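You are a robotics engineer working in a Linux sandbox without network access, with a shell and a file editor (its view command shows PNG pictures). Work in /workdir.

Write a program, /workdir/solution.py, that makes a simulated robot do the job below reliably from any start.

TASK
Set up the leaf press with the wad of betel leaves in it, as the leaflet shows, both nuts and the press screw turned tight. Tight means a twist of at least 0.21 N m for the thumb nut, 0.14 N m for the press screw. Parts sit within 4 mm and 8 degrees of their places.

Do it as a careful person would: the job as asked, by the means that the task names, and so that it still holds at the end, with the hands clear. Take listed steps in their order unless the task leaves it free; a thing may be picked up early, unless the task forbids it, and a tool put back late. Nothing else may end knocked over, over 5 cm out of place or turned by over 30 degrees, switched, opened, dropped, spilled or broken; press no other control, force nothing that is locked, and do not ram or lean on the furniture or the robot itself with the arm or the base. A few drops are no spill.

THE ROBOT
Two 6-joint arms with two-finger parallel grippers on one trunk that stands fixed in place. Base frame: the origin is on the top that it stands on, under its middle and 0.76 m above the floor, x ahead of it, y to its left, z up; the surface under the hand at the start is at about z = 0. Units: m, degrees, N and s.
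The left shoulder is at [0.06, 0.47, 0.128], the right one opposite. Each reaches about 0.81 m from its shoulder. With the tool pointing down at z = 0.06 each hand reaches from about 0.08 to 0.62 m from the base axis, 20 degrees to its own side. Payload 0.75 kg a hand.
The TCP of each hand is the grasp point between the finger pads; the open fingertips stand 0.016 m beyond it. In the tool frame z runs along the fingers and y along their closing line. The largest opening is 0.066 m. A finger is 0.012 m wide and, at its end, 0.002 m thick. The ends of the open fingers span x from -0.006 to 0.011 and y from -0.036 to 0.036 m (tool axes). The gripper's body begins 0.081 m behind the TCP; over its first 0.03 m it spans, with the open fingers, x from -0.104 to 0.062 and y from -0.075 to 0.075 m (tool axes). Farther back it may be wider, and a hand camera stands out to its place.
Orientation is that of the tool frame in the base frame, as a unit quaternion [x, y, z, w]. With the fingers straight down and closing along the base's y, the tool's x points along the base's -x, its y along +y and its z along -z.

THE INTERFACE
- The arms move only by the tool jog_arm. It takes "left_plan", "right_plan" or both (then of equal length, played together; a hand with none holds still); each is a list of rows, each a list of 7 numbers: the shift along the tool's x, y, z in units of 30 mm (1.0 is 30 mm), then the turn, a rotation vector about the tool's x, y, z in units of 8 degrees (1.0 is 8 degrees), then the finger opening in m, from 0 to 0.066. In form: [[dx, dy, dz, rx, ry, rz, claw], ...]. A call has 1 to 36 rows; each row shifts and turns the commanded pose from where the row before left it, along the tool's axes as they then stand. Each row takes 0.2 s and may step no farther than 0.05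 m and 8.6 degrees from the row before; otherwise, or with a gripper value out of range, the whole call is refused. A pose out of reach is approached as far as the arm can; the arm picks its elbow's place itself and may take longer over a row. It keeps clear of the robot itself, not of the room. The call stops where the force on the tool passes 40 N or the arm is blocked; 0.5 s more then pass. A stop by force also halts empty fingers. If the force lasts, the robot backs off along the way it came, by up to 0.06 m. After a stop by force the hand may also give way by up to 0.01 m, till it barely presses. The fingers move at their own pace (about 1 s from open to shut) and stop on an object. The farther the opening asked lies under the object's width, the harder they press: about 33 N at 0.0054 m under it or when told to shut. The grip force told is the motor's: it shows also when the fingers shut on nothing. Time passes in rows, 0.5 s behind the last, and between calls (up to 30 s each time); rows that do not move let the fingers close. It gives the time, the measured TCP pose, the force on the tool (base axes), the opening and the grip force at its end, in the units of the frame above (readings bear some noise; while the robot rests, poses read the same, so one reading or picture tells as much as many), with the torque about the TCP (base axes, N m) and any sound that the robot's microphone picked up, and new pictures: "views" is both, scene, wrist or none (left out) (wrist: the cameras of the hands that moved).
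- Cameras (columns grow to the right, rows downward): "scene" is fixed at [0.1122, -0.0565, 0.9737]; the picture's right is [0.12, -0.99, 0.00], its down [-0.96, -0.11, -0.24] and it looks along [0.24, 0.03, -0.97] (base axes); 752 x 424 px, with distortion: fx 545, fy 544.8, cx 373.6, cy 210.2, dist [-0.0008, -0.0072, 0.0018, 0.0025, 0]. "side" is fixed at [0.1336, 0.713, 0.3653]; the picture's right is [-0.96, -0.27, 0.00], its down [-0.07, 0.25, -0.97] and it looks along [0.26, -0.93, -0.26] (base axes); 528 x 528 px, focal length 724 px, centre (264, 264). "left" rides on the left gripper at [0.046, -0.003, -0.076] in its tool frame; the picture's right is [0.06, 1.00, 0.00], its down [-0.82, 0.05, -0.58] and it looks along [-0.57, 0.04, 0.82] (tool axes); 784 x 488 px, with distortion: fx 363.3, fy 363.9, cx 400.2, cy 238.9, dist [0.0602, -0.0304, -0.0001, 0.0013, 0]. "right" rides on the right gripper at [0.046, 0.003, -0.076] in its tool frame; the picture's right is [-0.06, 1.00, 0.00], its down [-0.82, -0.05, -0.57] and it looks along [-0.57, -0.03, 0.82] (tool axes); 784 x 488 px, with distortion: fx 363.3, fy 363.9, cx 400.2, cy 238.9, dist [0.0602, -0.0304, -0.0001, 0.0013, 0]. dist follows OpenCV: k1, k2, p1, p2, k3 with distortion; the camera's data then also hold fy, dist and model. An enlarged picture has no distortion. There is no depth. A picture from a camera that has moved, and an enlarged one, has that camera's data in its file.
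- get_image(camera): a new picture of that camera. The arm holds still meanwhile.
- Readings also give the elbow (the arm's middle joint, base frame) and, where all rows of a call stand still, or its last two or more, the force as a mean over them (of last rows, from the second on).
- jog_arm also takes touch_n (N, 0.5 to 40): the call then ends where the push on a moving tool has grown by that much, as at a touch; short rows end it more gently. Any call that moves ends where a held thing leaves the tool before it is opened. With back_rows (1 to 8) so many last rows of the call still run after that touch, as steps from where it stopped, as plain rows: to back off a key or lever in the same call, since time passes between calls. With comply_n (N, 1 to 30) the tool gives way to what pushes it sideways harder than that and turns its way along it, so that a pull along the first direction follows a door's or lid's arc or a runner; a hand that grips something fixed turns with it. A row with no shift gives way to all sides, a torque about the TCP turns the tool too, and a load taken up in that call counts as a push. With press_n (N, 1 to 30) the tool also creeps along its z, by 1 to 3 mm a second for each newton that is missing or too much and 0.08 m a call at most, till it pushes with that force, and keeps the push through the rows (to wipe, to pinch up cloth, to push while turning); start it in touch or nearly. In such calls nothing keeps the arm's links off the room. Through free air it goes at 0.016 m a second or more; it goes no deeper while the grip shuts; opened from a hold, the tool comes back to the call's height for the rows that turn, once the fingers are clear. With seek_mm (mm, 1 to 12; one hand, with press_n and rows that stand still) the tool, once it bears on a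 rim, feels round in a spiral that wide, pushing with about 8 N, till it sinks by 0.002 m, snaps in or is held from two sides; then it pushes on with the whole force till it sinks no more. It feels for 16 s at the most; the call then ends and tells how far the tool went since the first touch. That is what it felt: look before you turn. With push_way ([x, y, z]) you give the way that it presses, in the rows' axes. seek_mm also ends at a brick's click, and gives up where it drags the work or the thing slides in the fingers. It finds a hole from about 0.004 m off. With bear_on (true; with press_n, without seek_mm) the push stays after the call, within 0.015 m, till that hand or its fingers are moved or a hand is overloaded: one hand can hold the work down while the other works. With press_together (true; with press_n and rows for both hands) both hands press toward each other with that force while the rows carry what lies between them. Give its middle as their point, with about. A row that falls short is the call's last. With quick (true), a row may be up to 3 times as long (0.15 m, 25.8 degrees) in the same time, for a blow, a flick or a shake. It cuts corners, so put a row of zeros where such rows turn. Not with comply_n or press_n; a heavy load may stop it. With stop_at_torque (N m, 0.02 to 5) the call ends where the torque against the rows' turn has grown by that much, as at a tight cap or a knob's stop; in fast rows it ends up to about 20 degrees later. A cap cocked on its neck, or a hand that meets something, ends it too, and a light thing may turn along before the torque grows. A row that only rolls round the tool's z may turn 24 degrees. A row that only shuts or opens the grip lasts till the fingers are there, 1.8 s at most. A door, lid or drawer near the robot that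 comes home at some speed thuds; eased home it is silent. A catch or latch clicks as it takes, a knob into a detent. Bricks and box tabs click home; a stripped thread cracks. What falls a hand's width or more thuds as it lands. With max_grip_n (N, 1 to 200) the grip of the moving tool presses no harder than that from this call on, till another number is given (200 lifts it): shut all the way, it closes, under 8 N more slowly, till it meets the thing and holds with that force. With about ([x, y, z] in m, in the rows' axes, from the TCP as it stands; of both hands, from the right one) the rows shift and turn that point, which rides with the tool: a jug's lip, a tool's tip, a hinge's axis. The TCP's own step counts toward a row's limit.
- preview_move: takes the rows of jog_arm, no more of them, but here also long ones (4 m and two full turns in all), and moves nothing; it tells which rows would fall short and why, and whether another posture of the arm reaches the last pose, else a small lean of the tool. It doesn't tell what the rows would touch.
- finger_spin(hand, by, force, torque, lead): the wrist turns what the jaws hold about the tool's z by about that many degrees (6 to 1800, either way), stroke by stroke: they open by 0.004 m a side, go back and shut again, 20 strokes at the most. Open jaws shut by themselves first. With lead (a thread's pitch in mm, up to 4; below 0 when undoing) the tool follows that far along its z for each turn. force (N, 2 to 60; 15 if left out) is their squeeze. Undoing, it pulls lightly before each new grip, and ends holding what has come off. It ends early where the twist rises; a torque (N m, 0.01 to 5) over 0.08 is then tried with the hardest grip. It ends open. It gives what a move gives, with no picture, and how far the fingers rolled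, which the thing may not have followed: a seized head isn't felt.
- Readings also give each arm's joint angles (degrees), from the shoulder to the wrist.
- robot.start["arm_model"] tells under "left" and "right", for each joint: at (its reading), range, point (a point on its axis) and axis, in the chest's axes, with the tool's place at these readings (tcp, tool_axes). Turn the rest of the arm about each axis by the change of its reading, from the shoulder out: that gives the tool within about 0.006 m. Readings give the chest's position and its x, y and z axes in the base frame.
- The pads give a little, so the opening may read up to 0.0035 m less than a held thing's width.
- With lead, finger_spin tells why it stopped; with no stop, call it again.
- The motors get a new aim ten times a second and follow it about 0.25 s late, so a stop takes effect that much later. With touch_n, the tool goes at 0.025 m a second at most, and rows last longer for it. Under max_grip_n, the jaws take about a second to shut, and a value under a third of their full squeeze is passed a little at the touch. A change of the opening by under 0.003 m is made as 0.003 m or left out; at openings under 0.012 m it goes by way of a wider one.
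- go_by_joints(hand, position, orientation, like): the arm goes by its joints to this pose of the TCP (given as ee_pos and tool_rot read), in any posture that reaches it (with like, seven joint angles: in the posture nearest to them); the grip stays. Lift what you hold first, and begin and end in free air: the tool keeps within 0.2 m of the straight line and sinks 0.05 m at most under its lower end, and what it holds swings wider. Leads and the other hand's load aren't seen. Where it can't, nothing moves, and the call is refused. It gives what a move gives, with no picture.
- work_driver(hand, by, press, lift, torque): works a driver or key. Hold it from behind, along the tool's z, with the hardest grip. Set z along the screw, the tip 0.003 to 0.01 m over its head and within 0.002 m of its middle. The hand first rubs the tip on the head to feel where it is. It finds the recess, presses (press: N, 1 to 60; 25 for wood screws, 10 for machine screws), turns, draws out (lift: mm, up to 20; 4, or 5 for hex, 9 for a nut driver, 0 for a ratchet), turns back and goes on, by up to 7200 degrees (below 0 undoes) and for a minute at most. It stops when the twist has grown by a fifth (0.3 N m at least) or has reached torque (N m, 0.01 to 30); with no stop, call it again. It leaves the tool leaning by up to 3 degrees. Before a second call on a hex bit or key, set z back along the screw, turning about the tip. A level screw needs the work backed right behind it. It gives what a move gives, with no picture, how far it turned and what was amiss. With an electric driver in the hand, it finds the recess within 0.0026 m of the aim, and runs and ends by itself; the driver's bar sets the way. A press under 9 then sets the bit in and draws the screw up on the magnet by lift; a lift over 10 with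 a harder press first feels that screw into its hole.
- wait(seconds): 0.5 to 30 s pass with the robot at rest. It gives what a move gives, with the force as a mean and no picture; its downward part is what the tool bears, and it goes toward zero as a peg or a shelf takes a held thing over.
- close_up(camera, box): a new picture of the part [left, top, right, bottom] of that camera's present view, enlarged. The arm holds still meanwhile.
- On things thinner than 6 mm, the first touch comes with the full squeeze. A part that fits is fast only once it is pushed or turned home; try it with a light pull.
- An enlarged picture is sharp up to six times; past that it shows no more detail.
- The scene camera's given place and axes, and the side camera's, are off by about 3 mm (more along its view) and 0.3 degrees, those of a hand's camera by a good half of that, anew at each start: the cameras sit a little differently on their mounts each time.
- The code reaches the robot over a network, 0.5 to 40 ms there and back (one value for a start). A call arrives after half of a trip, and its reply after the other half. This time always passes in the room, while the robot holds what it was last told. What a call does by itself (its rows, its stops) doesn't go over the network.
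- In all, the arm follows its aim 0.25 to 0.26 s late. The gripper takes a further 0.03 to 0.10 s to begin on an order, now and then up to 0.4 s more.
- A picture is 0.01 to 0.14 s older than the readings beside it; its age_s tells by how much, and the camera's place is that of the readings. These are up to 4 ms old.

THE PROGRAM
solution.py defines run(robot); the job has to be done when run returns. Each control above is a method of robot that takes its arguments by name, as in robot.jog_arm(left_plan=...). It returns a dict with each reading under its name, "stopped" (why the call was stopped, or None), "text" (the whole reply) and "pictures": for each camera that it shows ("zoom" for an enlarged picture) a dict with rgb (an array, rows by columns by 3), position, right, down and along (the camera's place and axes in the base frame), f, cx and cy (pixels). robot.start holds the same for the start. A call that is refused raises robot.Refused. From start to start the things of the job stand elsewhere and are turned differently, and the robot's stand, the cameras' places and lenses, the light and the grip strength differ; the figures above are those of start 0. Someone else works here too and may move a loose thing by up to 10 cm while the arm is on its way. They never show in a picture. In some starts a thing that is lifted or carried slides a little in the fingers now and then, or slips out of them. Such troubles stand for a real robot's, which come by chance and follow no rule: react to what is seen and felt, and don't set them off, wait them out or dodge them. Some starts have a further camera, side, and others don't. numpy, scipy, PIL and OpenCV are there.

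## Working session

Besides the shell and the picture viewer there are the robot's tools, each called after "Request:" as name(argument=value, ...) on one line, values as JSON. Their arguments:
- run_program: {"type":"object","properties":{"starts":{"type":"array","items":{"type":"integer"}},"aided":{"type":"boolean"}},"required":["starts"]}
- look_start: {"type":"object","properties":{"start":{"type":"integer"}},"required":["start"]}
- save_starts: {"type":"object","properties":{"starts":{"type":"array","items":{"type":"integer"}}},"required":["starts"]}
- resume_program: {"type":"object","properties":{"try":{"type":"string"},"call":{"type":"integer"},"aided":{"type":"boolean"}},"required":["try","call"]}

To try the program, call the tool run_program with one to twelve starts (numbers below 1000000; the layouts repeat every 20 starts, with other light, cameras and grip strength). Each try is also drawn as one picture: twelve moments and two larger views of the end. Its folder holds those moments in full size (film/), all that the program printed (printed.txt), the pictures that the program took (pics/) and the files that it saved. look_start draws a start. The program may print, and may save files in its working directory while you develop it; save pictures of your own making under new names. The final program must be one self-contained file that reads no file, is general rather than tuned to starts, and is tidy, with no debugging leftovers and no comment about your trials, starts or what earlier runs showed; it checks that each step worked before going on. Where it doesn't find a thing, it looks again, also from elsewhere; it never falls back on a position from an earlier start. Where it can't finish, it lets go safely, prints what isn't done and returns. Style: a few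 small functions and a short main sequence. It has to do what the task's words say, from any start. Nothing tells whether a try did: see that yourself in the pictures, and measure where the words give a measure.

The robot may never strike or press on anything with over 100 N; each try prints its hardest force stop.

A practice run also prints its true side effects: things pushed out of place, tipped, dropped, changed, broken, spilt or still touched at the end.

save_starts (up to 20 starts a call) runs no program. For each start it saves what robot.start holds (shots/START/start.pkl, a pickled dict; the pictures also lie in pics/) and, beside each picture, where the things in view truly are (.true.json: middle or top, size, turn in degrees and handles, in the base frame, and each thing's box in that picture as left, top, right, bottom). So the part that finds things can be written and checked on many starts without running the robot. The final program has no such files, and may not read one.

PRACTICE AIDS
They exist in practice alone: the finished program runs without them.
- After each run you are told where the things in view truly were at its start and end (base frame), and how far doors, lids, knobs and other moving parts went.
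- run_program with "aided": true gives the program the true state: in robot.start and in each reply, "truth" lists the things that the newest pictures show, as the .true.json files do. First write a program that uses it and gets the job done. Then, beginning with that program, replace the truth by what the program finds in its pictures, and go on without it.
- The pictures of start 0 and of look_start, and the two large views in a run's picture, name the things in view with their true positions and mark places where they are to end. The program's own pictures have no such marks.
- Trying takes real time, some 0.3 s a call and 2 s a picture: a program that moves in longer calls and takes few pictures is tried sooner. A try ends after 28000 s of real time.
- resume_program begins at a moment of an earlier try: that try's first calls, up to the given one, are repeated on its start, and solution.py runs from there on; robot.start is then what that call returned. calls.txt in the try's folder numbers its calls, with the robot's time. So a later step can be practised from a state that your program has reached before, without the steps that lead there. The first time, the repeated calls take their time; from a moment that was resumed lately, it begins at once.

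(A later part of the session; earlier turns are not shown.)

```bash
cd /workdir && cat src/e_parts.py src/f_find.py src/f_fit.py src/f_room.py
```

```text
POST_X = 62.0
BOARD = ((-160, -52.5, 0), (160, 52.5, 8))
POST = [(0, 14), (7.2, 14), (7.2, 118), (4, 118), (4, 141.7), (2.8, 143), (0, 143)]
SHAPES = {
    "blue board": Shape([], [BOARD]),
    "teal board": Shape([(75, [(13, 8), (13, 34), (6.5, 34)])], [BOARD] + [((x - 4, -48, 8), (x + 4, -8, 18)) for x in (-30, -110)]),
    "frame": Shape([(0, [(34, 14), (34, 19.8), (30.7, 19.8), (30.4, 14)]), (POST_X, POST), (-POST_X, POST)], [((-85, -48, 0.5), (85, 48, 13.2))]),
    "beaker": Shape([(0, [(0, 0), (27.5, 0), (29, 1.5), (29, 52), (27.3, 51.2), (27.3, 2), (0, 2)])]),
    "basket": Shape([(0, [(0, 0), (22, 0), (24.3, 3), (24.3, 30), (31, 30), (31, 33), (24.3, 33), (24.3, 49), (22.1, 47), (22.1, 2), (0, 2)])]),
    "wad": Shape([(0, [(0, 0), (14.6, 0), (15.6, 4), (15.6, 12), (14.8, 17.7), (0, 17.7)])], dark=0),
    "piston": Shape([(0, [(0, 0), (19, 0), (20.4, 1), (20.4, 8.8), (8, 12), (8, 44.3), (0, 44.3)])]),
    "crossbar": Shape([(0, [(12, 11), (12, 14), (7.6, 14)]), (POST_X, [(4.8, 11)]), (-POST_X, [(4.8, 11)])], [((-80, -15, 0), (80, 15, 11))]),
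    "nut": Shape([(0, [(4.2, 0), (8, 0), (8, 4.6), (13.6, 4.6), (13.1, 14), (4.2, 14)])]),
    "screw": Shape([(0, [(0, 0), (4, 0), (5.8, 3.5), (5.8, 24), (11, 24), (11, 28), (6, 28), (6, 46), (17, 46), (20.6, 48.8), (20.6, 59.2),
                         (17, 62), (0, 62)])], dark=46),
}


class Fingers:
    """The outlines of the two finger ends in the tool frame."""
    LINES = np.array([[(7.5, 0, 16.9), (-0.7, 0, 16.9)], [(-1.7, 0, 16.9), (-16.7, 4.1, -25)], [(8.5, 4.2, 14), (14.6, 15.8, -15)]]) / 1000
    WEDGE = np.array([(-1.7, 0, 17), (8.5, 0, 17), (8.5, 3, 17), (-21, 5, -36), (19, 5, -36), (19, 24, -36), (-21, 24, -36)]) / 1000
    ROOT = np.array([(x, y, z) for x in (-22, 30) for y in (5, 26) for z in (-42, -66)]) / 1000

    def __init__(self, opening):
        self.both = lambda P: [(P + (0, opening / 2, 0)) * (1, side, 1) for side in (1, -1)]

    def edges(self, eye, spacing):
        lines = np.vstack(self.both(self.LINES))
        a, b = np.repeat(lines, 14, axis=0).transpose(1, 0, 2)
        return a + (b - a) * np.tile(np.linspace(0.1, 1, 14), len(lines))[:, None], unit(b - a)


FINGER = np.vstack([frustum((-3, 0, 9.5, 3, 17), (-21, 5, 19, 24, -36), 4), frustum((-21, 5, 19, 24, -36), (-22, 5, 30, 26, -75), 8)]) / 1000
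BODY = np.vstack([frustum((x0, -y, x1, y, z0), (x0, -y, x1, y, z1), 9) for x0, x1, y, z0, z1 in
                  ((-25, 25, 75, -75, -112), (25, 64, 14, -74, -102), (-106, -25, 35, -105, -145), (-38, 38, 42, -112, -240))]) / 1000


def hand_points(opening):
    finger = FINGER + (0, opening / 2, 0)
    return np.vstack([finger, finger * (1, -1, 1), BODY])
def above(x, low, high):
    return np.clip((x - low) / (high - low), 0, 1)


def colour_share(rgb, white, colour):
    """How well each pixel has the named colour, from 0 to 1."""
    c = np.log((rgb.astype(np.float32) + 8) / white.astype(np.float32))
    red, blue, light = c[..., 0] - c[..., 1], c[..., 2] - c[..., 1], c.mean(axis=-1)
    plain = lambda: above(np.hypot(red, blue), 0.35, 0.18)
    return {
        "blue": lambda: above(blue, 0.08, 0.18) * above(blue - red, 0.25, 0.4),
        "teal": lambda: above(red, -0.15, -0.28) * above(abs(blue), 0.25, 0.15),
        "red": lambda: above(red, 0.15, 0.35) * above(red + 2 * blue, -0.4, -0.1),
        "green": lambda: above(red, -0.05, -0.15) * above(blue, -0.08, -0.2),
        "brass": lambda: np.maximum(above(blue, -0.12, -0.3) * above(abs(red - 0.1), 0.35, 0.22), 0.8 * above(rgb[..., :2].min(axis=-1), 225, 245)),
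        "white": lambda: plain() * above(light, -0.2, 0.3),
        "black": lambda: above(np.hypot(red, blue), 0.45, 0.25) * above(light, -0.3, -1.0),
        "steel": plain,
    }[colour]()


def greens(view):
    """The same view, showing only how green each pixel is."""
    if view.greens is None:
        c = np.log((blur(view.rgb.astype(np.float32), 0.7) + 8) / view.white)
        share = above(c[..., 0] - c[..., 1], 0.05, -0.05) * above(c[..., 2] - c[..., 1], 0.06, -0.1)
        view.greens = copy.copy(view)
        view.greens.rgb, view.greens.slopes = np.dstack([share * 120 + 60] * 3).astype(np.uint8), None
    return view.greens


# kind: a circle on the part (radius, height on it), the tilts it may stand at, the angles it may have fallen by,
# and its colours, each between two heights on it
LOOKS = {
    "frame": (0.0325, 0.0198, (), (), [("red", 0, 0.0135)]),
    "crossbar": (0.010, 0.014, (), (90, 180), [("red", 0, 0.0111)]),
    "basket": (0.0232, 0.049, (17,), (76, 180), [("steel", 0, 1)]),
    "beaker": (0.0282, 0.052, (13,), (90, 180), [("steel", 0, 1)]),
    "piston": (0.0204, 0.0088, (17,), (109,), [("white", 0, 1)]),
    "wad": (0.0153, 0.0177, (), (90,), [("green", 0, 1)]),
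    "screw": (0.019, 0.046, (), (90,), [("black", 0.046, 1), ("steel", 0, 0.045)]),
    "nut": (0.0133, 0.014, (15, 45), (90, 180), [("brass", 0, 1)]),
}
AREA = (0.04, -0.47), (560, 900), 0.001
ON_TABLE = np.array([0.01, 0.01, 1e-4, 1e-4, 1e-4, 0.1])
LOOSE = np.array([0.01, 0.01, 0.005, 0.2, 0.2, 0.2])


def mosaic(views, z, area=AREA):
    """The pictures laid on the level plane at height z, the sharpest on top; and where they show it."""
    total, weight = 0, 1e-9
    for view in views:
        w = (cv2.erode(view.ortho(view.free, *area, z), disc(1)) == 255) * np.float32(view.K[0, 0] / 500) ** 6
        total, weight = total + view.ortho(view.rgb, *area, z) * w[..., None], weight + w
    return (total / weight[..., None]).astype(np.uint8), weight > 1e-6


def find_board(kind, views):
    rgb, _ = mosaic(views, 0.008)
    mask = cv2.morphologyEx((colour_share(blur(rgb, 1), views[0].white, kind.split()[0]) > 0.5).astype(np.uint8), cv2.MORPH_OPEN, disc(5))
    outlines = cv2.findContours(cv2.morphologyEx(mask, cv2.MORPH_CLOSE, disc(25)), cv2.RETR_EXTERNAL, cv2.CHAIN_APPROX_SIMPLE)[0]
    if not outlines:
        return None
    corners = cv2.boxPoints(cv2.minAreaRect(max(outlines, key=cv2.contourArea))) * AREA[2] + AREA[0]
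    along = max(corners[1] - corners[0], corners[2] - corners[1], key=np.linalg.norm)
    short = max(0, 0.32 - np.linalg.norm(along)) / 2
    tries = [pose(turn_z(np.arctan2(along[1], along[0]) + half), (*(corners.mean(axis=0) + unit(along) * shift), 0))
             for half in (0, np.pi) for shift in (-short, short)]
    T, found, _ = max((fit(SHAPES[kind], T, views, ON_TABLE, (0.004, 0.002, 0.001)) for T in tries), key=lambda result: result[1])
    return T if found > 0.2 else None


class Level:
    """The pictures on one level plane, to search it for flat figures: where allowed, and where they differ from those before."""
    V, U = np.mgrid[-60:61, -60:61] * AREA[2]

    def __init__(self, views, z, allowed, before=None):
        v, u = np.mgrid[:AREA[1][1], :AREA[1][0]]
        P = np.dstack([u * AREA[2] + AREA[0][0], v * AREA[2] + AREA[0][1], u * 0 + z])
        rgb, ok = mosaic(views, z)
        use = ok & allowed(P)
        if before:
            old, seen = mosaic(before, z)
            change = np.log((blur(rgb, 1.5) + 15.0) / (blur(old, 1.5) + 15.0))
            use &= (blur(abs(change - np.median(change[ok & seen], axis=0)).max(axis=2), 3) > 0.17) | ~seen
        x, y, w, h = cv2.boundingRect(cv2.dilate(use.astype(np.uint8), np.ones((121, 121), np.uint8)) if use.any() else u.astype(np.uint8))
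        self.P, self.use, ok, img = (a[y:y + h, x:x + w] for a in (P, use, ok, blur(rgb.astype(np.float32), 1)))
        gx, gy = (cv2.Scharr(img, cv2.CV_32F, *way) / (32 * (blur(img.mean(axis=2), 3)[..., None] + 25)) for way in ((1, 0), (0, 1)))
        xx, yy, xy = ((a * b).sum(axis=2) for a, b in ((gx, gx), (gy, gy), (gx, gy)))
        scale = cv2.erode(ok.astype(np.uint8), disc(4)) / (xx + yy + 0.05 ** 2)
        self.grain, self.colour = ((xx - yy) * scale, 2 * xy * scale), lambda name: colour_share(img, views[0].white, name) * ok

    @staticmethod
    def mean(img, where, factor=1):
        return cv2.filter2D(img.astype(np.float32), -1, (where * factor / where.sum()).astype(np.float32))

    def edge(self, where, normal):
        return self.mean(self.grain[0], where, np.cos(2 * normal)) + self.mean(self.grain[1], where, np.sin(2 * normal))

    def circle(self, radius, colour):
        r, share = np.hypot(self.U, self.V), self.colour(colour)
        score = self.edge(np.exp(-0.5 * ((r - radius) / 0.0015) ** 2), np.arctan2(self.V, self.U))
        if colour == "red":
            return score + 0.5 * self.mean(share, r < 1.6 * radius + 0.006)
        return score + 0.5 * self.mean(share, r < radius) - 0.2 * self.mean(share, abs(r - radius - 0.008) < 0.004)

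    def lying_screw(self, yaw, black, steel):
        along, across = self.U * np.cos(yaw) + self.V * np.sin(yaw), abs(self.V * np.cos(yaw) - self.U * np.sin(yaw))
        knob, shaft = (abs(along) < 0.007) & (across < 0.018), (abs(along + 0.033) < 0.02)
        sides = shaft * np.exp(-0.5 * ((across - 0.0058) / 0.001) ** 2)
        ends = (across < 0.018) * np.exp(-0.5 * ((abs(along) - 0.008) / 0.002) ** 2)
        return (self.edge(sides, yaw + np.pi / 2) + 0.4 * self.edge(ends, yaw) + 0.5 * self.mean(black, knob)
                + self.mean(steel, shaft & (across < 0.005)) * 0.5 - 0.3 * self.mean(steel, shaft & (abs(across - 0.012) < 0.004)))

    def peaks(self, score, count):
        rows, columns = np.nonzero((score == cv2.dilate(score, disc(7))) & self.use)
        best = np.argsort(-score[rows, columns])[:count]
        return list(zip(rows[best], columns[best]))


def resting(kind, angle, yaw, point):
    """The part tipped by angle and turned by yaw, with its middle over the point and its underside at the point's height."""
    R = turn_z(yaw) @ rot(np.radians(angle) * np.eye(3)[int(kind != "crossbar")])
    return pose(R, point - np.r_[(R @ SHAPES[kind].middle)[:2], (SHAPES[kind].points @ R[2]).min()])


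def guesses(kind, views, allowed, count, before=None, fallen=False):
    """For each of the likeliest spots in these pictures from one eye, the poses that the part may have there."""
    radius, height, tilts, falls, ((colour, _, _), *_) = LOOKS[kind]
    turns = {
        "frame": [turn_z(a) for a in np.radians(np.arange(0, 180, 10))],
        "crossbar": [turn_z(a) @ rot([b, 0, 0]) for a in np.radians(np.arange(0, 180, 7.5)) for b in (0, 0.6, -0.6)],
        "screw": [turn_y(np.pi)],
    }.get(kind, [np.eye(3)] + [rot(np.radians(a) * turn_z(b)[0]) for a in tilts for b in np.arange(6) * np.pi / 3])
    level = Level(views, {"frame": height, "crossbar": 0.026, "screw": 0.026}.get(kind, height + 0.006), allowed, before)
    found = [[pose(R, level.P[at] - R[:, 2] * height) for R in turns] for at in level.peaks(level.circle(radius, colour), count)]
    if kind == "screw":
        yaws, black, steel = np.radians(np.arange(0, 360, 10)), level.colour("black"), level.colour("steel")
        scores = np.array([level.lying_screw(yaw, black, steel) for yaw in yaws])
        for at in level.peaks(scores.max(axis=0), 2 * count):
            turns = [turn_z(yaws[scores[:, at[0], at[1]].argmax()] + a) @ turn_y(np.pi / 2) for a in (0, 0.25, -0.25)]
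            found.append([pose(R, level.P[at] - R[:, 2] * back + UP * rise) for R in turns for back, rise in ((0.054, 0.003), (0.05, 0), (0.058, -0.004))])
    elif fallen and falls:
        stances = [resting(kind, angle, yaw, UP * 0.004) for angle in falls for yaw in np.radians(np.arange(0, 360, 20))]
        for at in level.peaks(blur(level.colour(colour) * level.use, 500 * radius), count):
            ray, middles = level.P[at] - views[0].eye, [apply(T, SHAPES[kind].middle) for T in stances]
            found.append([pose(T[:3, :3], T[:3, 3] - m + level.P[at] + ray * (m - level.P[at])[2] / ray[2]) for T, m in zip(stances, middles)])
    return found


def coloured(kind, T, views, others=()):
    """The share of the part's visible surface that has its colours."""
    shape, total = SHAPES[kind], 1.0
    for colour, low, high in LOOKS[kind][-1]:
        P = shape.points[(shape.points[:, 2] >= low) & (shape.points[:, 2] <= high)]
        P, shares = P[np.linspace(0, len(P) - 1, 120).astype(int)], []
        for view in views:
            Q = apply(T, P[~shape.hides(P, apply(inv(T), view.eye))])
            if len(Q) and view.shows(T[:3, 3], -100):
                seen = sample(view.free, view.project(Q)[None])[0] == 255
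                for other, place in others:
                    seen &= ~other.hides(apply(inv(place), Q), apply(inv(place), view.eye), 0.16)
                shares += list(colour_share(sample(view.rgb, view.project(Q)[None])[0], view.white, colour)[seen])
        total *= np.mean(shares) if shares else 0
    return total


def refit(kind, T, views, spread, widths, others=()):
    """The part's pose near T, a score for how well it fits the pictures, and the share of it that is in sight.
    The wad's soft outline tells nothing of its tilt."""
    if kind == "wad":
        T, found, sight = fit(SHAPES[kind], T, views + [greens(view) for view in views], spread * (1, 1, 0.3, 0.003, 0.003, 1), widths, others)
    else:
        T, found, sight = fit(SHAPES[kind], T, views, spread, widths, others)
    return T, found * min(1, 0.5 + sight) * (0.35 + 0.65 * coloured(kind, T, views, others) if kind in LOOKS else 1), sight


def best_fit(kind, tries, views, others=(), spread=None):
    """Of these guesses, the pose that fits the pictures best, its score, and the share of it that is in sight."""
    spread = (ON_TABLE if kind == "frame" or "board" in kind else LOOSE) if spread is None else spread
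    fine = np.clip(min(0.8 * np.linalg.norm(view.eye - tries[0][:3, 3]) / view.K[0, 0] for view in views), 0.0003, 0.001)
    if len(tries) > 15:
        tries = sorted(tries, key=lambda T: -refit(kind, T, views[:1], spread, (0.003,), others)[1])[:10]
    for widths, count in (((0.003, 0.0015), 4), ((0.0015, 0.0008, fine, fine), 1)):
        results = sorted((refit(kind, T, views, spread, widths, others) for T in tries), key=lambda result: -result[1])
        tries = [T for T, _, _ in results[:count]]
    return results[0]
def sample(img, uv):
    uv = uv.astype(np.float32)
    return cv2.remap(img, uv[..., 0], uv[..., 1], cv2.INTER_LINEAR)


def slopes(view):
    if view.slopes is None:
        img = blur(view.rgb.astype(np.float32), 0.8)
        level = blur(img.mean(axis=2), 3)[..., None] + 25
        view.slopes = [cv2.Scharr(img, cv2.CV_32F, *way) / (32 * level) for way in ((1, 0), (0, 1))]
    return view.slopes


def edge_marks(view, shape, T, width, others):
    """Per model edge point: how it moves across the edge with the pose, and the picture's edges near it."""
    eye = view.eye
    pixel = np.linalg.norm(T[:3, 3] - eye) / view.K[0, 0]
    P, tangent = shape.edges(apply(inv(T), eye), max(3 * pixel, 0.0015, width / 2))
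    P, tangent = apply(T, P), tangent @ T[:3, :3].T
    uv = view.project(P)
    keep = sample(view.free, uv[None])[0] == 255
    for other, place in others:
        keep &= ~other.hides(apply(inv(place), P), apply(inv(place), eye), 0.16)
    if keep.sum() < 6:
        return None
    P, tangent, uv = P[keep], tangent[keep], uv[keep]
    along = unit(view.project(P + 1e-4 * tangent) - uv + 1e-12)
    normal = along[:, ::-1] * (1, -1)
    G = np.stack([((view.project(P + 1e-5 * e) - uv) * normal).sum(axis=1) * 1e5 for e in np.eye(3)], axis=1)
    sigma = max(width / pixel, 0.9)
    t = np.arange(-np.ceil(2.5 * sigma) - 1, np.ceil(2.5 * sigma) + 2)
    spots = uv[:, None] + normal[:, None] * t[:, None]
    gx, gy = (sum(sample(g, spots + k * along[:, None]) for k in (-1.2, 0, 1.2)) / 3 for g in slopes(view))
    across, aside = (np.linalg.norm(gx * n[:, None, :1] + gy * n[:, None, 1:], axis=2) for n in (normal, along))
    a, b, c = across[:, :-2], across[:, 1:-1], across[:, 2:]
    strength = b ** 2 / (b ** 2 + 6 * aside[:, 1:-1] ** 2 + 0.045 ** 2) * ((b >= a) & (b > c))
    strength *= sample(view.free, spots[:, 1:-1]) == 255
    offset = t[1:-1] + np.clip(0.5 * (c - a) / (2 * b - a - c + 1e-9), -0.5, 0.5)
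    return np.c_[G, np.cross(P - T[:3, 3], G)], offset, strength, sigma, keep.mean(), uv


def fit(shape, T, views, spread, widths=(0.002, 0.001, 0.0005, 0.0003), others=(), about=None):
    """Lays the shape's edges on the pictures' edges. spread: how far each of the six pose values may be off.
    Gives the pose, the share of the edges that were found, and the share that was in sight."""
    about, stiff = T if about is None else about, np.diag(1 / np.square(spread))
    found = sight = 0.0
    views = [view for view in views if view.shows(T[:3, 3], -0.3 * view.free.shape[0])]
    for width in widths:
        marks = [m for m in (edge_marks(view, shape, T, width, others) for view in views) if m]
        if not marks:
            return T, 0.0, 0.0
        x, away = np.zeros(6), gap(T, about)
        for _ in range(5):
            H, g, hits = stiff.copy(), -stiff @ (away + x), []
            for J, offset, strength, sigma, *_ in marks:
                miss = offset - (J @ x)[:, None]
                w = strength * np.exp(-0.5 * (miss / sigma) ** 2)
                weight = 1 / (w.sum(axis=1) + 0.15) / (2.5 * sigma) ** 2
                H += J.T @ (J * (w.sum(axis=1) * weight)[:, None])
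                g += J.T @ ((w * miss).sum(axis=1) * weight)
                hits.append(w.max(axis=1))
            x += np.linalg.solve(H, g)
        T = nudge(T, x)
        found, sight = np.concatenate(hits).mean(), max(m[4] for m in marks)
    return T, found, sight
class Room:
    """How high things stand over each spot of the table, to keep the hand clear of them."""
    CORNER, SIZE, STEP = np.array([-0.2, -0.78]), (640, 1040), 0.0015
    MARGINS = (1, 2, 4, 8)

    def __init__(self, things):
        x, y = self.CORNER[:, None, None] + np.mgrid[:self.SIZE[0], :self.SIZE[1]] * self.STEP
        self.height = np.where((np.hypot(x, y) < 0.05) | ((x < 0) & (abs(y) < 0.05)), 1, 0).astype(np.float32)
        boards = np.vstack([thing.points for thing in things if "board" in thing.kind])
        self.far = boards[:, 0].max()
        self.height = np.maximum(self.height, np.clip((x - self.far - 0.015) * 1.5, 0, 0.28)).astype(np.float32)
        self.sides = boards[:, 1].min() - 0.015, boards[:, 1].max() + 0.015
        for thing in things:
            P = apply(thing.T, thing.shape.skin)
            np.maximum.at(self.height, self.cells(P), P[:, 2].astype(np.float32))
        self.wider = np.stack([cv2.dilate(self.height, disc(r)) for r in self.MARGINS], axis=-1)

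    def cells(self, P):
        return tuple(np.clip(((P[:, :2] - self.CORNER) / self.STEP + 0.5).astype(int), 0, np.array(self.SIZE) - 1).T)

    def clearance(self, P, above=0.001):
        """How many of the sideways margins these points keep."""
        return int((self.wider[self.cells(P)] + above < P[:, 2:]).all(axis=0).sum())

    def risk(self, P):
        """What it costs to pass with these points."""
        room = (P[:, 2:] - self.wider[self.cells(P)]).min(axis=0)
        return (10, 1, 0.2, 0.03, 0)[(room > (-0.002, 0.002, 0.008, 0.02)).sum()] + 3 * self.trespass(P)

    def ground(self, P):
        """The lowest and the highest of what lies under these points and close around them."""
        around = np.vstack([P + (x, y, 0) for x in (-0.004, 0.004) for y in (-0.004, 0.004)])
        heights = self.height[self.cells(around)]
        return heights.min(), heights.max()

    def trespass(self, P):
        """How far the points reach, low down, past the boards' outer edges, where the other dishes stand."""
        y = P[P[:, 2] < 0.055, 1]
        return max(0, self.sides[0] - y.min(), y.max() - self.sides[1]) if len(y) else 0

    def in_sight(self, eye, point):
        P = between(point + unit(eye - point) * 0.012, eye, 0.003)
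        return self.clearance(P) > 1
```

```bash
cd /workdir && cat src/g_arm.py src/h_plan.py
```

```text
DOWN = np.diag([-1.0, 1.0, -1.0])
OPEN = 0.066
SAG = np.radians([0, -0.3, 0.1, 0, 0, 0])
FRICTION = np.radians([0.22, 0.6, 0.55, 0.15, 0.25, 0.25])
SLACK = np.radians([0.035, 0.08, 0.1, 0.08, 0.1, 0.2])
PACE = 1 / np.radians([3.5, 3, 5, 7, 7, 8])


class Trouble(Exception):
    pass


class Arm:
    """One arm. Poses are true ones in the cloth's frame; the joints' own errors are learnt from the hand's pictures."""

    def __init__(self, robot, side):
        self.robot, self.side = robot, side
        chest = pose(np.array(robot.start["chest axes"], float).T, robot.start["chest position"])
        self.told = self.true = Linkage(apply(chest, robot.start["arm_model"][side]["point"][1]))
        self.doubt = np.diag(np.square([0.02, 0.02, 0.02, 0.06, 0.06, 0.04, 0.01, 0.008, 0.004, 0.006, 0.006, 0.001, 0.001, 0.002]))
        self.claw, self.lead, self.held, self.placed = OPEN, SAG, None, False
        self.take(robot.start)
        self.aim, self.seen_at = self.read, self.q
        self.lens = View(robot.start["pictures"][side])
        self.eye = self.calibrate(self.lens)

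    def take(self, reply):
        get = lambda key: reply[f"{self.side}_{key}"]
        self.read = pose(Rotation.from_quat(get("tool_rot")).as_matrix(), get("ee_pos"))
        self.q, self.width, self.reply = self.told.solve(self.read), get("grip_width"), reply
        self.force = np.array(get("ft_force"))
        return reply

    @property
    def tool(self):
        return self.true.forward(self.q)

    def calibrate(self, view):
        """The camera's pose on the hand, from the fingers in its picture."""
        view.T = inv(self.read) @ view.told
        fingers = Fingers(self.width)
        tries = [fit(fingers, pose(p=(x, y, 0)), [view], [0.002] * 3 + [0.003] * 3, (0.001, 0.0005, 0.0003, 0.0002), about=np.eye(4))
                 for x in (-0.003, 0, 0.003) for y in (-0.002, 0, 0.002)]
        return inv(max(tries, key=lambda t: t[1])[0]) @ view.T

    def look(self, cloth):
        """A picture of the hand's camera, placed by the cloth in it; the arm learns where it truly is."""
        view = View(self.robot.get_image(camera=self.side)["pictures"][self.side], self.lens.white)
        fingers = Fingers(self.width)
        for piece in fingers.both(Fingers.WEDGE) + fingers.both(Fingers.ROOT):
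            view.cover(piece, 3, self.eye)
        clear = view.free.copy()
        if self.held:
            for piece in self.held.shape.pieces:
                view.cover(apply(self.held.in_hand, piece), 8, self.eye)
        self.placed |= self.learn(cloth, view)
        view.free, view.T = clear, self.tool @ self.eye
        return view

    def learn(self, cloth, view):
        """Corrects the arm's errors by the cloth in the picture, unless that is too little to outweigh what is known."""
        self.doubt[:6, :6] += np.eye(6) * (0.0004 + 0.0006 * np.abs(self.q - self.seen_at).max()) ** 2
        self.seen_at, start = self.q, self.true.errors
        camera = lambda errors: Linkage(self.told.shoulder, errors).forward(self.q) @ self.eye
        J = np.array([gap(camera(start + 1e-5 * e), camera(start)) * 1e5 for e in np.eye(len(start))]).T
        expected = J @ self.doubt @ J.T
        for rough in (False, True)[int(np.trace(expected[:3, :3]) > 0.004 ** 2):]:
            found = cloth.locate(view, camera(start), rough)
            if found:
                T, noise, count = found
                weight, off = np.linalg.inv(expected + noise + np.diag([0.0001] * 3 + [0.0004] * 3) ** 2), gap(T, camera(start))
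                if count >= (25 if rough else 10) and off @ weight @ off < 40 + count:
                    gain, errors = self.doubt @ J.T @ weight, start
                    for _ in range(3):
                        errors = start + gain @ (gap(T, camera(errors)) + J @ (errors - start))
                    self.true, self.doubt = Linkage(self.told.shoulder, errors), self.doubt - gain @ J @ self.doubt
                    return True
        return False

    def rows_to(self, aim):
        move = gap(aim, self.aim)
        n = 1 + int(max(np.linalg.norm(move[:3]) / 0.048, np.degrees(np.linalg.norm(move[3:])) / 8.4))
        rows = []
        for i in range(n):
            R = rot(move[3:] * i / n) @ self.aim[:3, :3]
            rows.append([*(R.T @ move[:3] / n / 0.03), *(np.degrees(R.T @ move[3:]) / n / 8), self.claw])
        self.aim = aim
        return rows

    def still(self, n):
        return [[0] * 6 + [self.claw]] * n

    def play(self, rows, **options):
        """Runs the rows; trouble where the robot stopped them without being asked to, or the part has left the fingers."""
        for i in range(0, len(rows), 36):
            plan = [[float(v) for v in row] for row in rows[i:i + 36]]
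            stopped = self.take(self.robot.jog_arm(**{self.side + "_plan": plan}, **options))["stopped"]
            if stopped:
                self.aim, self.lead = self.read, np.zeros(6)
            if self.held and (self.width < 0.004 or "left the tool" in str(stopped)):
                self.held, lost = None, self.held
                raise Trouble(f"the {lost.kind} left the fingers")
            if stopped and "press_n" not in options:
                raise Trouble(stopped)

    def follow(self, path, rest=1):
        """Goes through these joint angles, each joint's aim leading it by what its friction holds back.
        What is still missing at the end is put down to the aim, so that the next move makes it up."""
        at, rows = self.q, []
        for q in np.clip(path, *Linkage.LIMITS):
            moves = abs(q - at) > SLACK
            self.lead = np.where(moves, SAG + FRICTION * np.sign(q - at), self.lead)
            at = np.where(moves, q, at)
            rows += self.rows_to(self.told.forward(at + self.lead))
        self.play(rows + self.still(rest))
        self.aim = self.told.forward(self.q + self.lead)

    def go(self, goal, step=0.01):
        """Goes straight to goal, or as far as the arm stretches."""
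        start = self.tool
        move = gap(self.toward(start, goal), start)
        n = 1 + int(max(np.linalg.norm(move[:3]) / step, np.linalg.norm(move[3:]) / (8 * step)))
        self.follow([self.true.solve(nudge(start, move * i / n)) for i in range(1, n + 1)])

    def toward(self, start, goal):
        """The last pose on the line from start to goal that the arm reaches."""
        line = (nudge(start, gap(goal, start) * share) for share in np.linspace(1, 0, 11))
        return next((T for T in line if self.strain(T) < np.inf), start)

    def ease(self, goal, way=-UP, point=(0, 0, 0.02), within=1, steer=0.8):
        """Feels its way in small steps till the point of the tool is at its place in goal, sideways within that much,
        or till the hand bears on something. Gives how much of the way is left."""
        free, left, point = self.force[2], np.inf, pose(p=point)
        for _ in range(20):
            miss, before = gap(goal @ point, self.tool @ point), left
            left = miss[:3] @ way
            miss[:3] -= way * left
            if before - left > 0.0008:
                free = (free + self.force[2]) / 2
            elif self.force[2] > free + 4.5:
                break
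            if -0.0015 < left < 0.001 and np.linalg.norm(miss[:3]) < within:
                break
            step = np.clip(0.7 * left, 0.0015, 0.006) if left > 0.001 else 0.7 * left
            self.follow([self.true.solve(nudge(self.tool @ point, steer * miss + np.r_[way * step, 0, 0, 0]) @ inv(point))], 0)
        return left

    def seek(self):
        """Presses down lightly and feels round for the hole."""
        self.play(self.still(4), press_n=6, seek_mm=4, push_way=[float(v) for v in -self.tool[2, :3]])

    def relax(self):
        """Takes the push off whatever the hand touches."""
        self.lead = SAG
        self.play(self.rows_to(self.told.forward(self.q + self.lead)))

    def fingers(self, opening, force=None):
        self.claw = float(np.clip(opening, 0, OPEN))
        self.play(self.still(4), **({"max_grip_n": force} if force else {}))

    @property
    def parking(self):
        return downward(0, (0.25, self.told.shoulder[1], 0.27))

    def cloud(self):
        hand = hand_points(max(self.claw, self.width))
        return np.vstack([hand, apply(self.held.in_hand, self.held.shape.points)]) if self.held else hand

    def strain(self, T):
        """How awkward a pose is for the arm; infinite out of reach."""
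        spare = np.degrees(self.true.spare(self.true.solve(T)))
        if (spare < (2, 1, 4, 3, 1, 3)).any():
            return np.inf
        return (np.clip(1 - spare / (20, 10, 35, 20, 12, 25), 0, 1) ** 2).sum() * 2 + 1 + T[2, 2]

    def travel(self, goal, room):
        """Goes to goal by the shortest of some ways that keeps well clear of everything."""
        cloud, start, end = self.cloud(), self.q, self.true.solve(goal)
        raised = lambda q, a: np.clip(q + np.radians(a) * np.array([0, -1, 0.3, 0, 0.7 * np.cos(q[3]), 0]), *Linkage.LIMITS)
        rng = np.random.default_rng(0)
        ways = [[start, raised(start, a), raised(end, b), end] for a in (0, 5, 10, 18, 28) for b in (0, 5, 10, 18, 28)]
        ways += [[start, raised(start, a), raised((start + end) / 2 + rng.normal(0, 0.3, 6), 20), raised(end, a), end] for a in (0, 5, 12) * 20]
        length = lambda way: np.linalg.norm(np.diff(way, axis=0)[:, :3], axis=1).sum()
        least, best = 25, None
        for way in sorted(ways, key=length):
            path, cost = joint_line(way), length(way)
            for q in np.vstack([np.linspace(a, b, 4)[1:] for a, b in zip([start, *path], path)]):
                if cost > least:
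                    break
                cost += room.risk(apply(self.true.forward(q), cloud))
            if cost < least:
                least, best = cost, path
        if best is None:
            raise Trouble(f"the {self.side} arm finds no clear way")
        self.follow(best, 2)


def joint_line(way):
    """Joint angles through these corners, a row's worth apart."""
    return np.vstack([between(a * PACE, b * PACE, 1)[1:] / PACE for a, b in zip(way, way[1:]) if (a != b).any()] or way[-1:])


def close_up(robot, camera, view, point, radius):
    middle = view.project(np.asarray(point, float))
    half = view.K[0, 0] * radius / np.linalg.norm(view.eye - point)
    size = np.array(view.rgb.shape[1::-1])
    half = np.minimum(max(half, size[1] / 12) * size / size[1], size / 2)
    if np.any(middle < 0) or np.any(middle > size):
        return None
    middle = np.clip(middle, half, size - half)
    box = [int(v) for v in (*(middle - half), *(middle + half))]
    return View(robot.close_up(camera=camera, box=box)["pictures"]["zoom"], view.white)


def downward(yaw, p):
    """The tool pointing down; at yaw 0 its camera looks along the base's x."""
    return pose(rot(UP * yaw) @ DOWN, p)
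SPINS = np.radians(np.arange(0, 360, 15))
TIPS = 0.0169
TURNING = (45, -45, 60, -60, 75, -75, 90, -90, 105, -105, 120, -120, 135, -135)
# kind: its width, the fingers' opening round it, the squeeze, and its grips:
# the height on its axis, how far the finger ends go past that, and the leans of the tool from the axis
GRIPS = {
    "beaker": (0.058, 0.066, 15, [(0.046, 0.008, (0, 15, -15)), (0.026, 0.006, TURNING)]),
    "basket": (0.0486, 0.060, 15, [(0.043, 0.006, (0, 15, -15)), (0.018, 0.006, TURNING[6:]), (0.041, 0.005, TURNING[:6])]),
    "wad": (0.034, 0.048, 4, [(0.014, 0.002, (0, 15, -15)), (0.009, 0.004, TURNING[:8])]),
    "piston": (0.016, 0.032, 10, [(0.039, 0.008, (0, 15, -15, 30, -30)), (0.027, 0.005, TURNING)]),
    "crossbar": (0.030, 0.042, 30, [(0.0055, 0.0025, (0, 15, -15, 25, -25))]),
    "nut": (0.027, 0.039, 15, [(0.009, 0.005, (0, 20, -20, 35, -35)), (0.009, 0.004, TURNING)]),
    "screw": (0.042, 0.054, 30, [(0.054, 0.016, (0,)), (0.054, 0.006, TURNING)]),
}
THREADS = {"nut": (1.5, 0.3), "screw": (3.0, 0.2)}


def spun(T, angle):
    return T @ pose(turn_z(angle))


def lifted(T, height):
    return pose(T[:3, :3], T[:3, 3] + UP * height)


def backed(T, distance):
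    return T @ pose(p=(0, 0, -distance))


class Thing:
    """T: its pose, None while it is held or not found. views: the hand's pictures that last showed it.
    not_at: spots where it was looked for in vain."""

    def __init__(self, kind):
        self.kind, self.shape = kind, SHAPES[kind]
        self.T = self.in_hand = self.seat = None
        self.views, self.not_at, self.seated = [], [], False

    @property
    def points(self):
        return apply(self.T, self.shape.points)

    @property
    def middle(self):
        return apply(self.T, self.shape.middle)

    def spins(self, T):
        """The turns about its own axis that leave the part at T as it is, the first with its y axis level."""
        if self.kind == "crossbar":
            return np.array([0, np.pi])
        return np.arctan2(T[2, 1], T[2, 0]) + (SPINS if abs(T[2, 2]) > 0.5 else SPINS[::12])


class Place:
    """A pose for a part, on a host or on the table. over: how high over it the fingers stop lowering the part.
    rim: how much higher still the part may meet an edge."""

    def __init__(self, local, host=None, rim=0.0, over=0.0):
        self.local, self.host, self.rim, self.over = local, host, rim, over

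    @property
    def T(self):
        return self.host.T @ self.local if self.host else self.local


class Grasp:
    """The tool's pose T in a part's frame, the hand's points as it opens there, and what speaks against this grasp."""

    def __init__(self, kind, T, cost=0):
        self.kind, self.T, self.cost, self.hand = kind, T, cost, hand_points(GRIPS[kind][1])
        self.rolled = abs(T[2, 1]) > 0.14

    def ends_job(self):
        """Whether the part can go to its seat in this grasp: a thread is turned about the tool's own axis."""
        lean, off = np.degrees(np.arccos(np.clip(-self.T[2, 2], -1, 1))), np.hypot(*apply(self.T, UP * 0.012)[:2])
        return not self.rolled and (lean < 4 and off < 0.003 if self.kind in THREADS else lean < 35)


def grasps(kind):
    """The tool leans about its closing line and, to take a bar that lies askew by its edges, rolls.
    Low parts may be taken less deep, and the bar off its middle."""
    ways = [(0, height, depth, lean, 0) for height, depth, leans in GRIPS[kind][3] for lean in leans]
    if kind == "crossbar":
        ways += [(0, 0.0055, 0.0045, 0, roll) for roll in (12, -12, 20, -20, 30, -30)]
        ways = [(x, *way[1:]) for way in ways for x in (0, 0.02, -0.02)]
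    return [Grasp(kind, pose(rot([np.radians(roll), 0, 0]) @ turn_y(np.radians(lean)) @ DOWN, (x, 0, height))
                  @ pose(p=(-0.0005 if kind in THREADS and not lean else -0.003, 0, depth - less - TIPS)), 40 * abs(x) + 400 * less)
            for x, height, depth, lean, roll in ways for less in (0, 0.0025)[:1 + (kind in ("crossbar", "nut"))]]


def effort(arm, room, hand, tool, lift):
    """How hard it is to work at this tool pose, and to leave it backward or upward; infinite where it can't be done."""
    cost = arm.strain(tool)
    if cost == np.inf or arm.strain(backed(tool, 0.015)) == np.inf:
        return np.inf
    P = apply(tool, hand)
    margin = min(room.clearance(P), room.clearance(P - 0.02 * tool[:3, 2]))
    return max(cost, arm.strain(lifted(tool, lift))) + (np.inf, 2.5, 0.8, 0.2, 0)[margin] + 25 * room.trespass(P)


def best_spin(arm, grasp, room, thing, place=None):
    """The effort of taking the part with this grasp, or of leaving it at the place, and the part's easiest turn for that."""
    if place is thing.seat and not grasp.ends_job():
        return np.inf, 0
    T, lift = (lifted(place.T, place.over + 0.006 * grasp.rolled), place.rim + 0.012) if place else (thing.T, 0.03)
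    tools = [(spun(T, angle) @ grasp.T, angle) for angle in thing.spins(T)]
    return min((effort(arm, room, grasp.hand, tool, lift) + 0.05 * abs(arm.true.solve(tool) - arm.q).max(), angle) for tool, angle in tools)


def stands(room, kind):
    """Free level places to set a part down on, upright and lying, the roomiest first."""
    tall = cv2.distanceTransform((room.height < 0.01).astype(np.uint8), cv2.DIST_L2, 3) * room.STEP
    spots = np.array([(x, y, 0) for x in np.arange(0.1, room.far - 0.03, 0.015) for y in np.arange(room.sides[0] + 0.04, room.sides[1] - 0.04, 0.015)])
    spots = spots[np.argsort(0.15 * abs(spots[:, 1]) - np.minimum(tall[room.cells(spots)], 0.09))]
    stances = [(0, yaw) for yaw in (SPINS[:12:3] if kind == "crossbar" else SPINS[:int(kind != "screw")])]
    stances += [(LOOKS[kind][3][0], yaw) for yaw in SPINS[::3] if kind != "crossbar"]
    places = []
    for angle, yaw in stances:
        T, taken = resting(kind, angle, yaw, np.zeros(3)), []
        P = apply(T, SHAPES[kind].points[::3])
        for spot in spots:
            if len(taken) < (4 if angle or kind == "crossbar" else 8) and all(np.linalg.norm(spot - other) > 0.08 for other in taken):
                low, high = room.ground(P * 1.15 + spot)
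                if high < min(0.009, low + 0.001) and room.clearance(P + spot + UP * 0.012) == 4:
                    taken.append(spot)
                    places.append(Place(pose(T[:3, :3], T[:3, 3] + spot + UP * high)))
    return places


def route(arms, room, thing, stops):
    """The first move of the easiest way for the part to its seat, straight or with new grasps at some stops:
    the arm, its grasp, and the place to bring the part to."""
    efforts = lambda holds, places: np.array([[best_spin(*hold, room, thing, place)[0] for hold in holds] for place in places])
    holds = [(arm, grasp) for grasp in grasps(thing.kind) for arm in arms]
    first = [(arm, Grasp(thing.kind, inv(thing.in_hand))) for arm in arms if arm.held] or holds
    costs = np.array([grasp.cost for _, grasp in holds])
    taking = efforts(holds, [None])[0] + costs if first is holds else 0
    places = [thing.seat]
    total = taking + efforts(first, places)
    if total.min() > 2:
        places += stops + stands(room, thing.kind)
        table = efforts(holds, places)
        hops = (table[:, None] + table[None] + costs).min(axis=2) + 2
        onward = np.r_[0, hops[1:, 0]]
        for _ in range(2):
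            onward = np.minimum(onward, (hops + onward).min(axis=1))
        total = taking + (table if first is holds else efforts(first, places)) + onward[:, None]
    if total.min() == np.inf:
        raise Trouble(f"no way to bring the {thing.kind} to its place")
    place, hold = np.unravel_index(total.argmin(), total.shape)
    return *first[hold], places[place]


def viewpoint(arm, room, point, distance, unlike=()):
    """A clear tool pose from which the hand's camera sees the point, from another side than the views in unlike."""
    options, cloud = [], arm.cloud()
    for yaw in SPINS:
        for far, lean in ((1, 0), (1, -0.3), (1, 0.3), (1.15, 0.15), (1.3, 0), (1.3, 0.35), (1.7, 0), (1.7, 0.35), (1.7, -0.35)):
            R = turn_z(yaw) @ turn_y(-lean) @ DOWN
            way = R @ arm.eye[:3, 2]
            T = pose(R, point - way * distance * far - R @ arm.eye[:3, 3])
            same = max([way @ unit(point - view.eye) for view in unlike], default=0)
            cost = arm.strain(T) + 2 * far + 0.2 * abs(arm.true.solve(T) - arm.q).max() + 15 * max(0, same - 0.85)
            options.append((cost, len(options), T))
    for cost, _, T in sorted(options):
        P = apply(T, cloud)
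        if cost < np.inf and P[:, 2].min() > 0.068 and room.clearance(P, 0.025) == 4 and room.in_sight(apply(T, arm.eye[:3, 3]), point):
            return T
    return None
```

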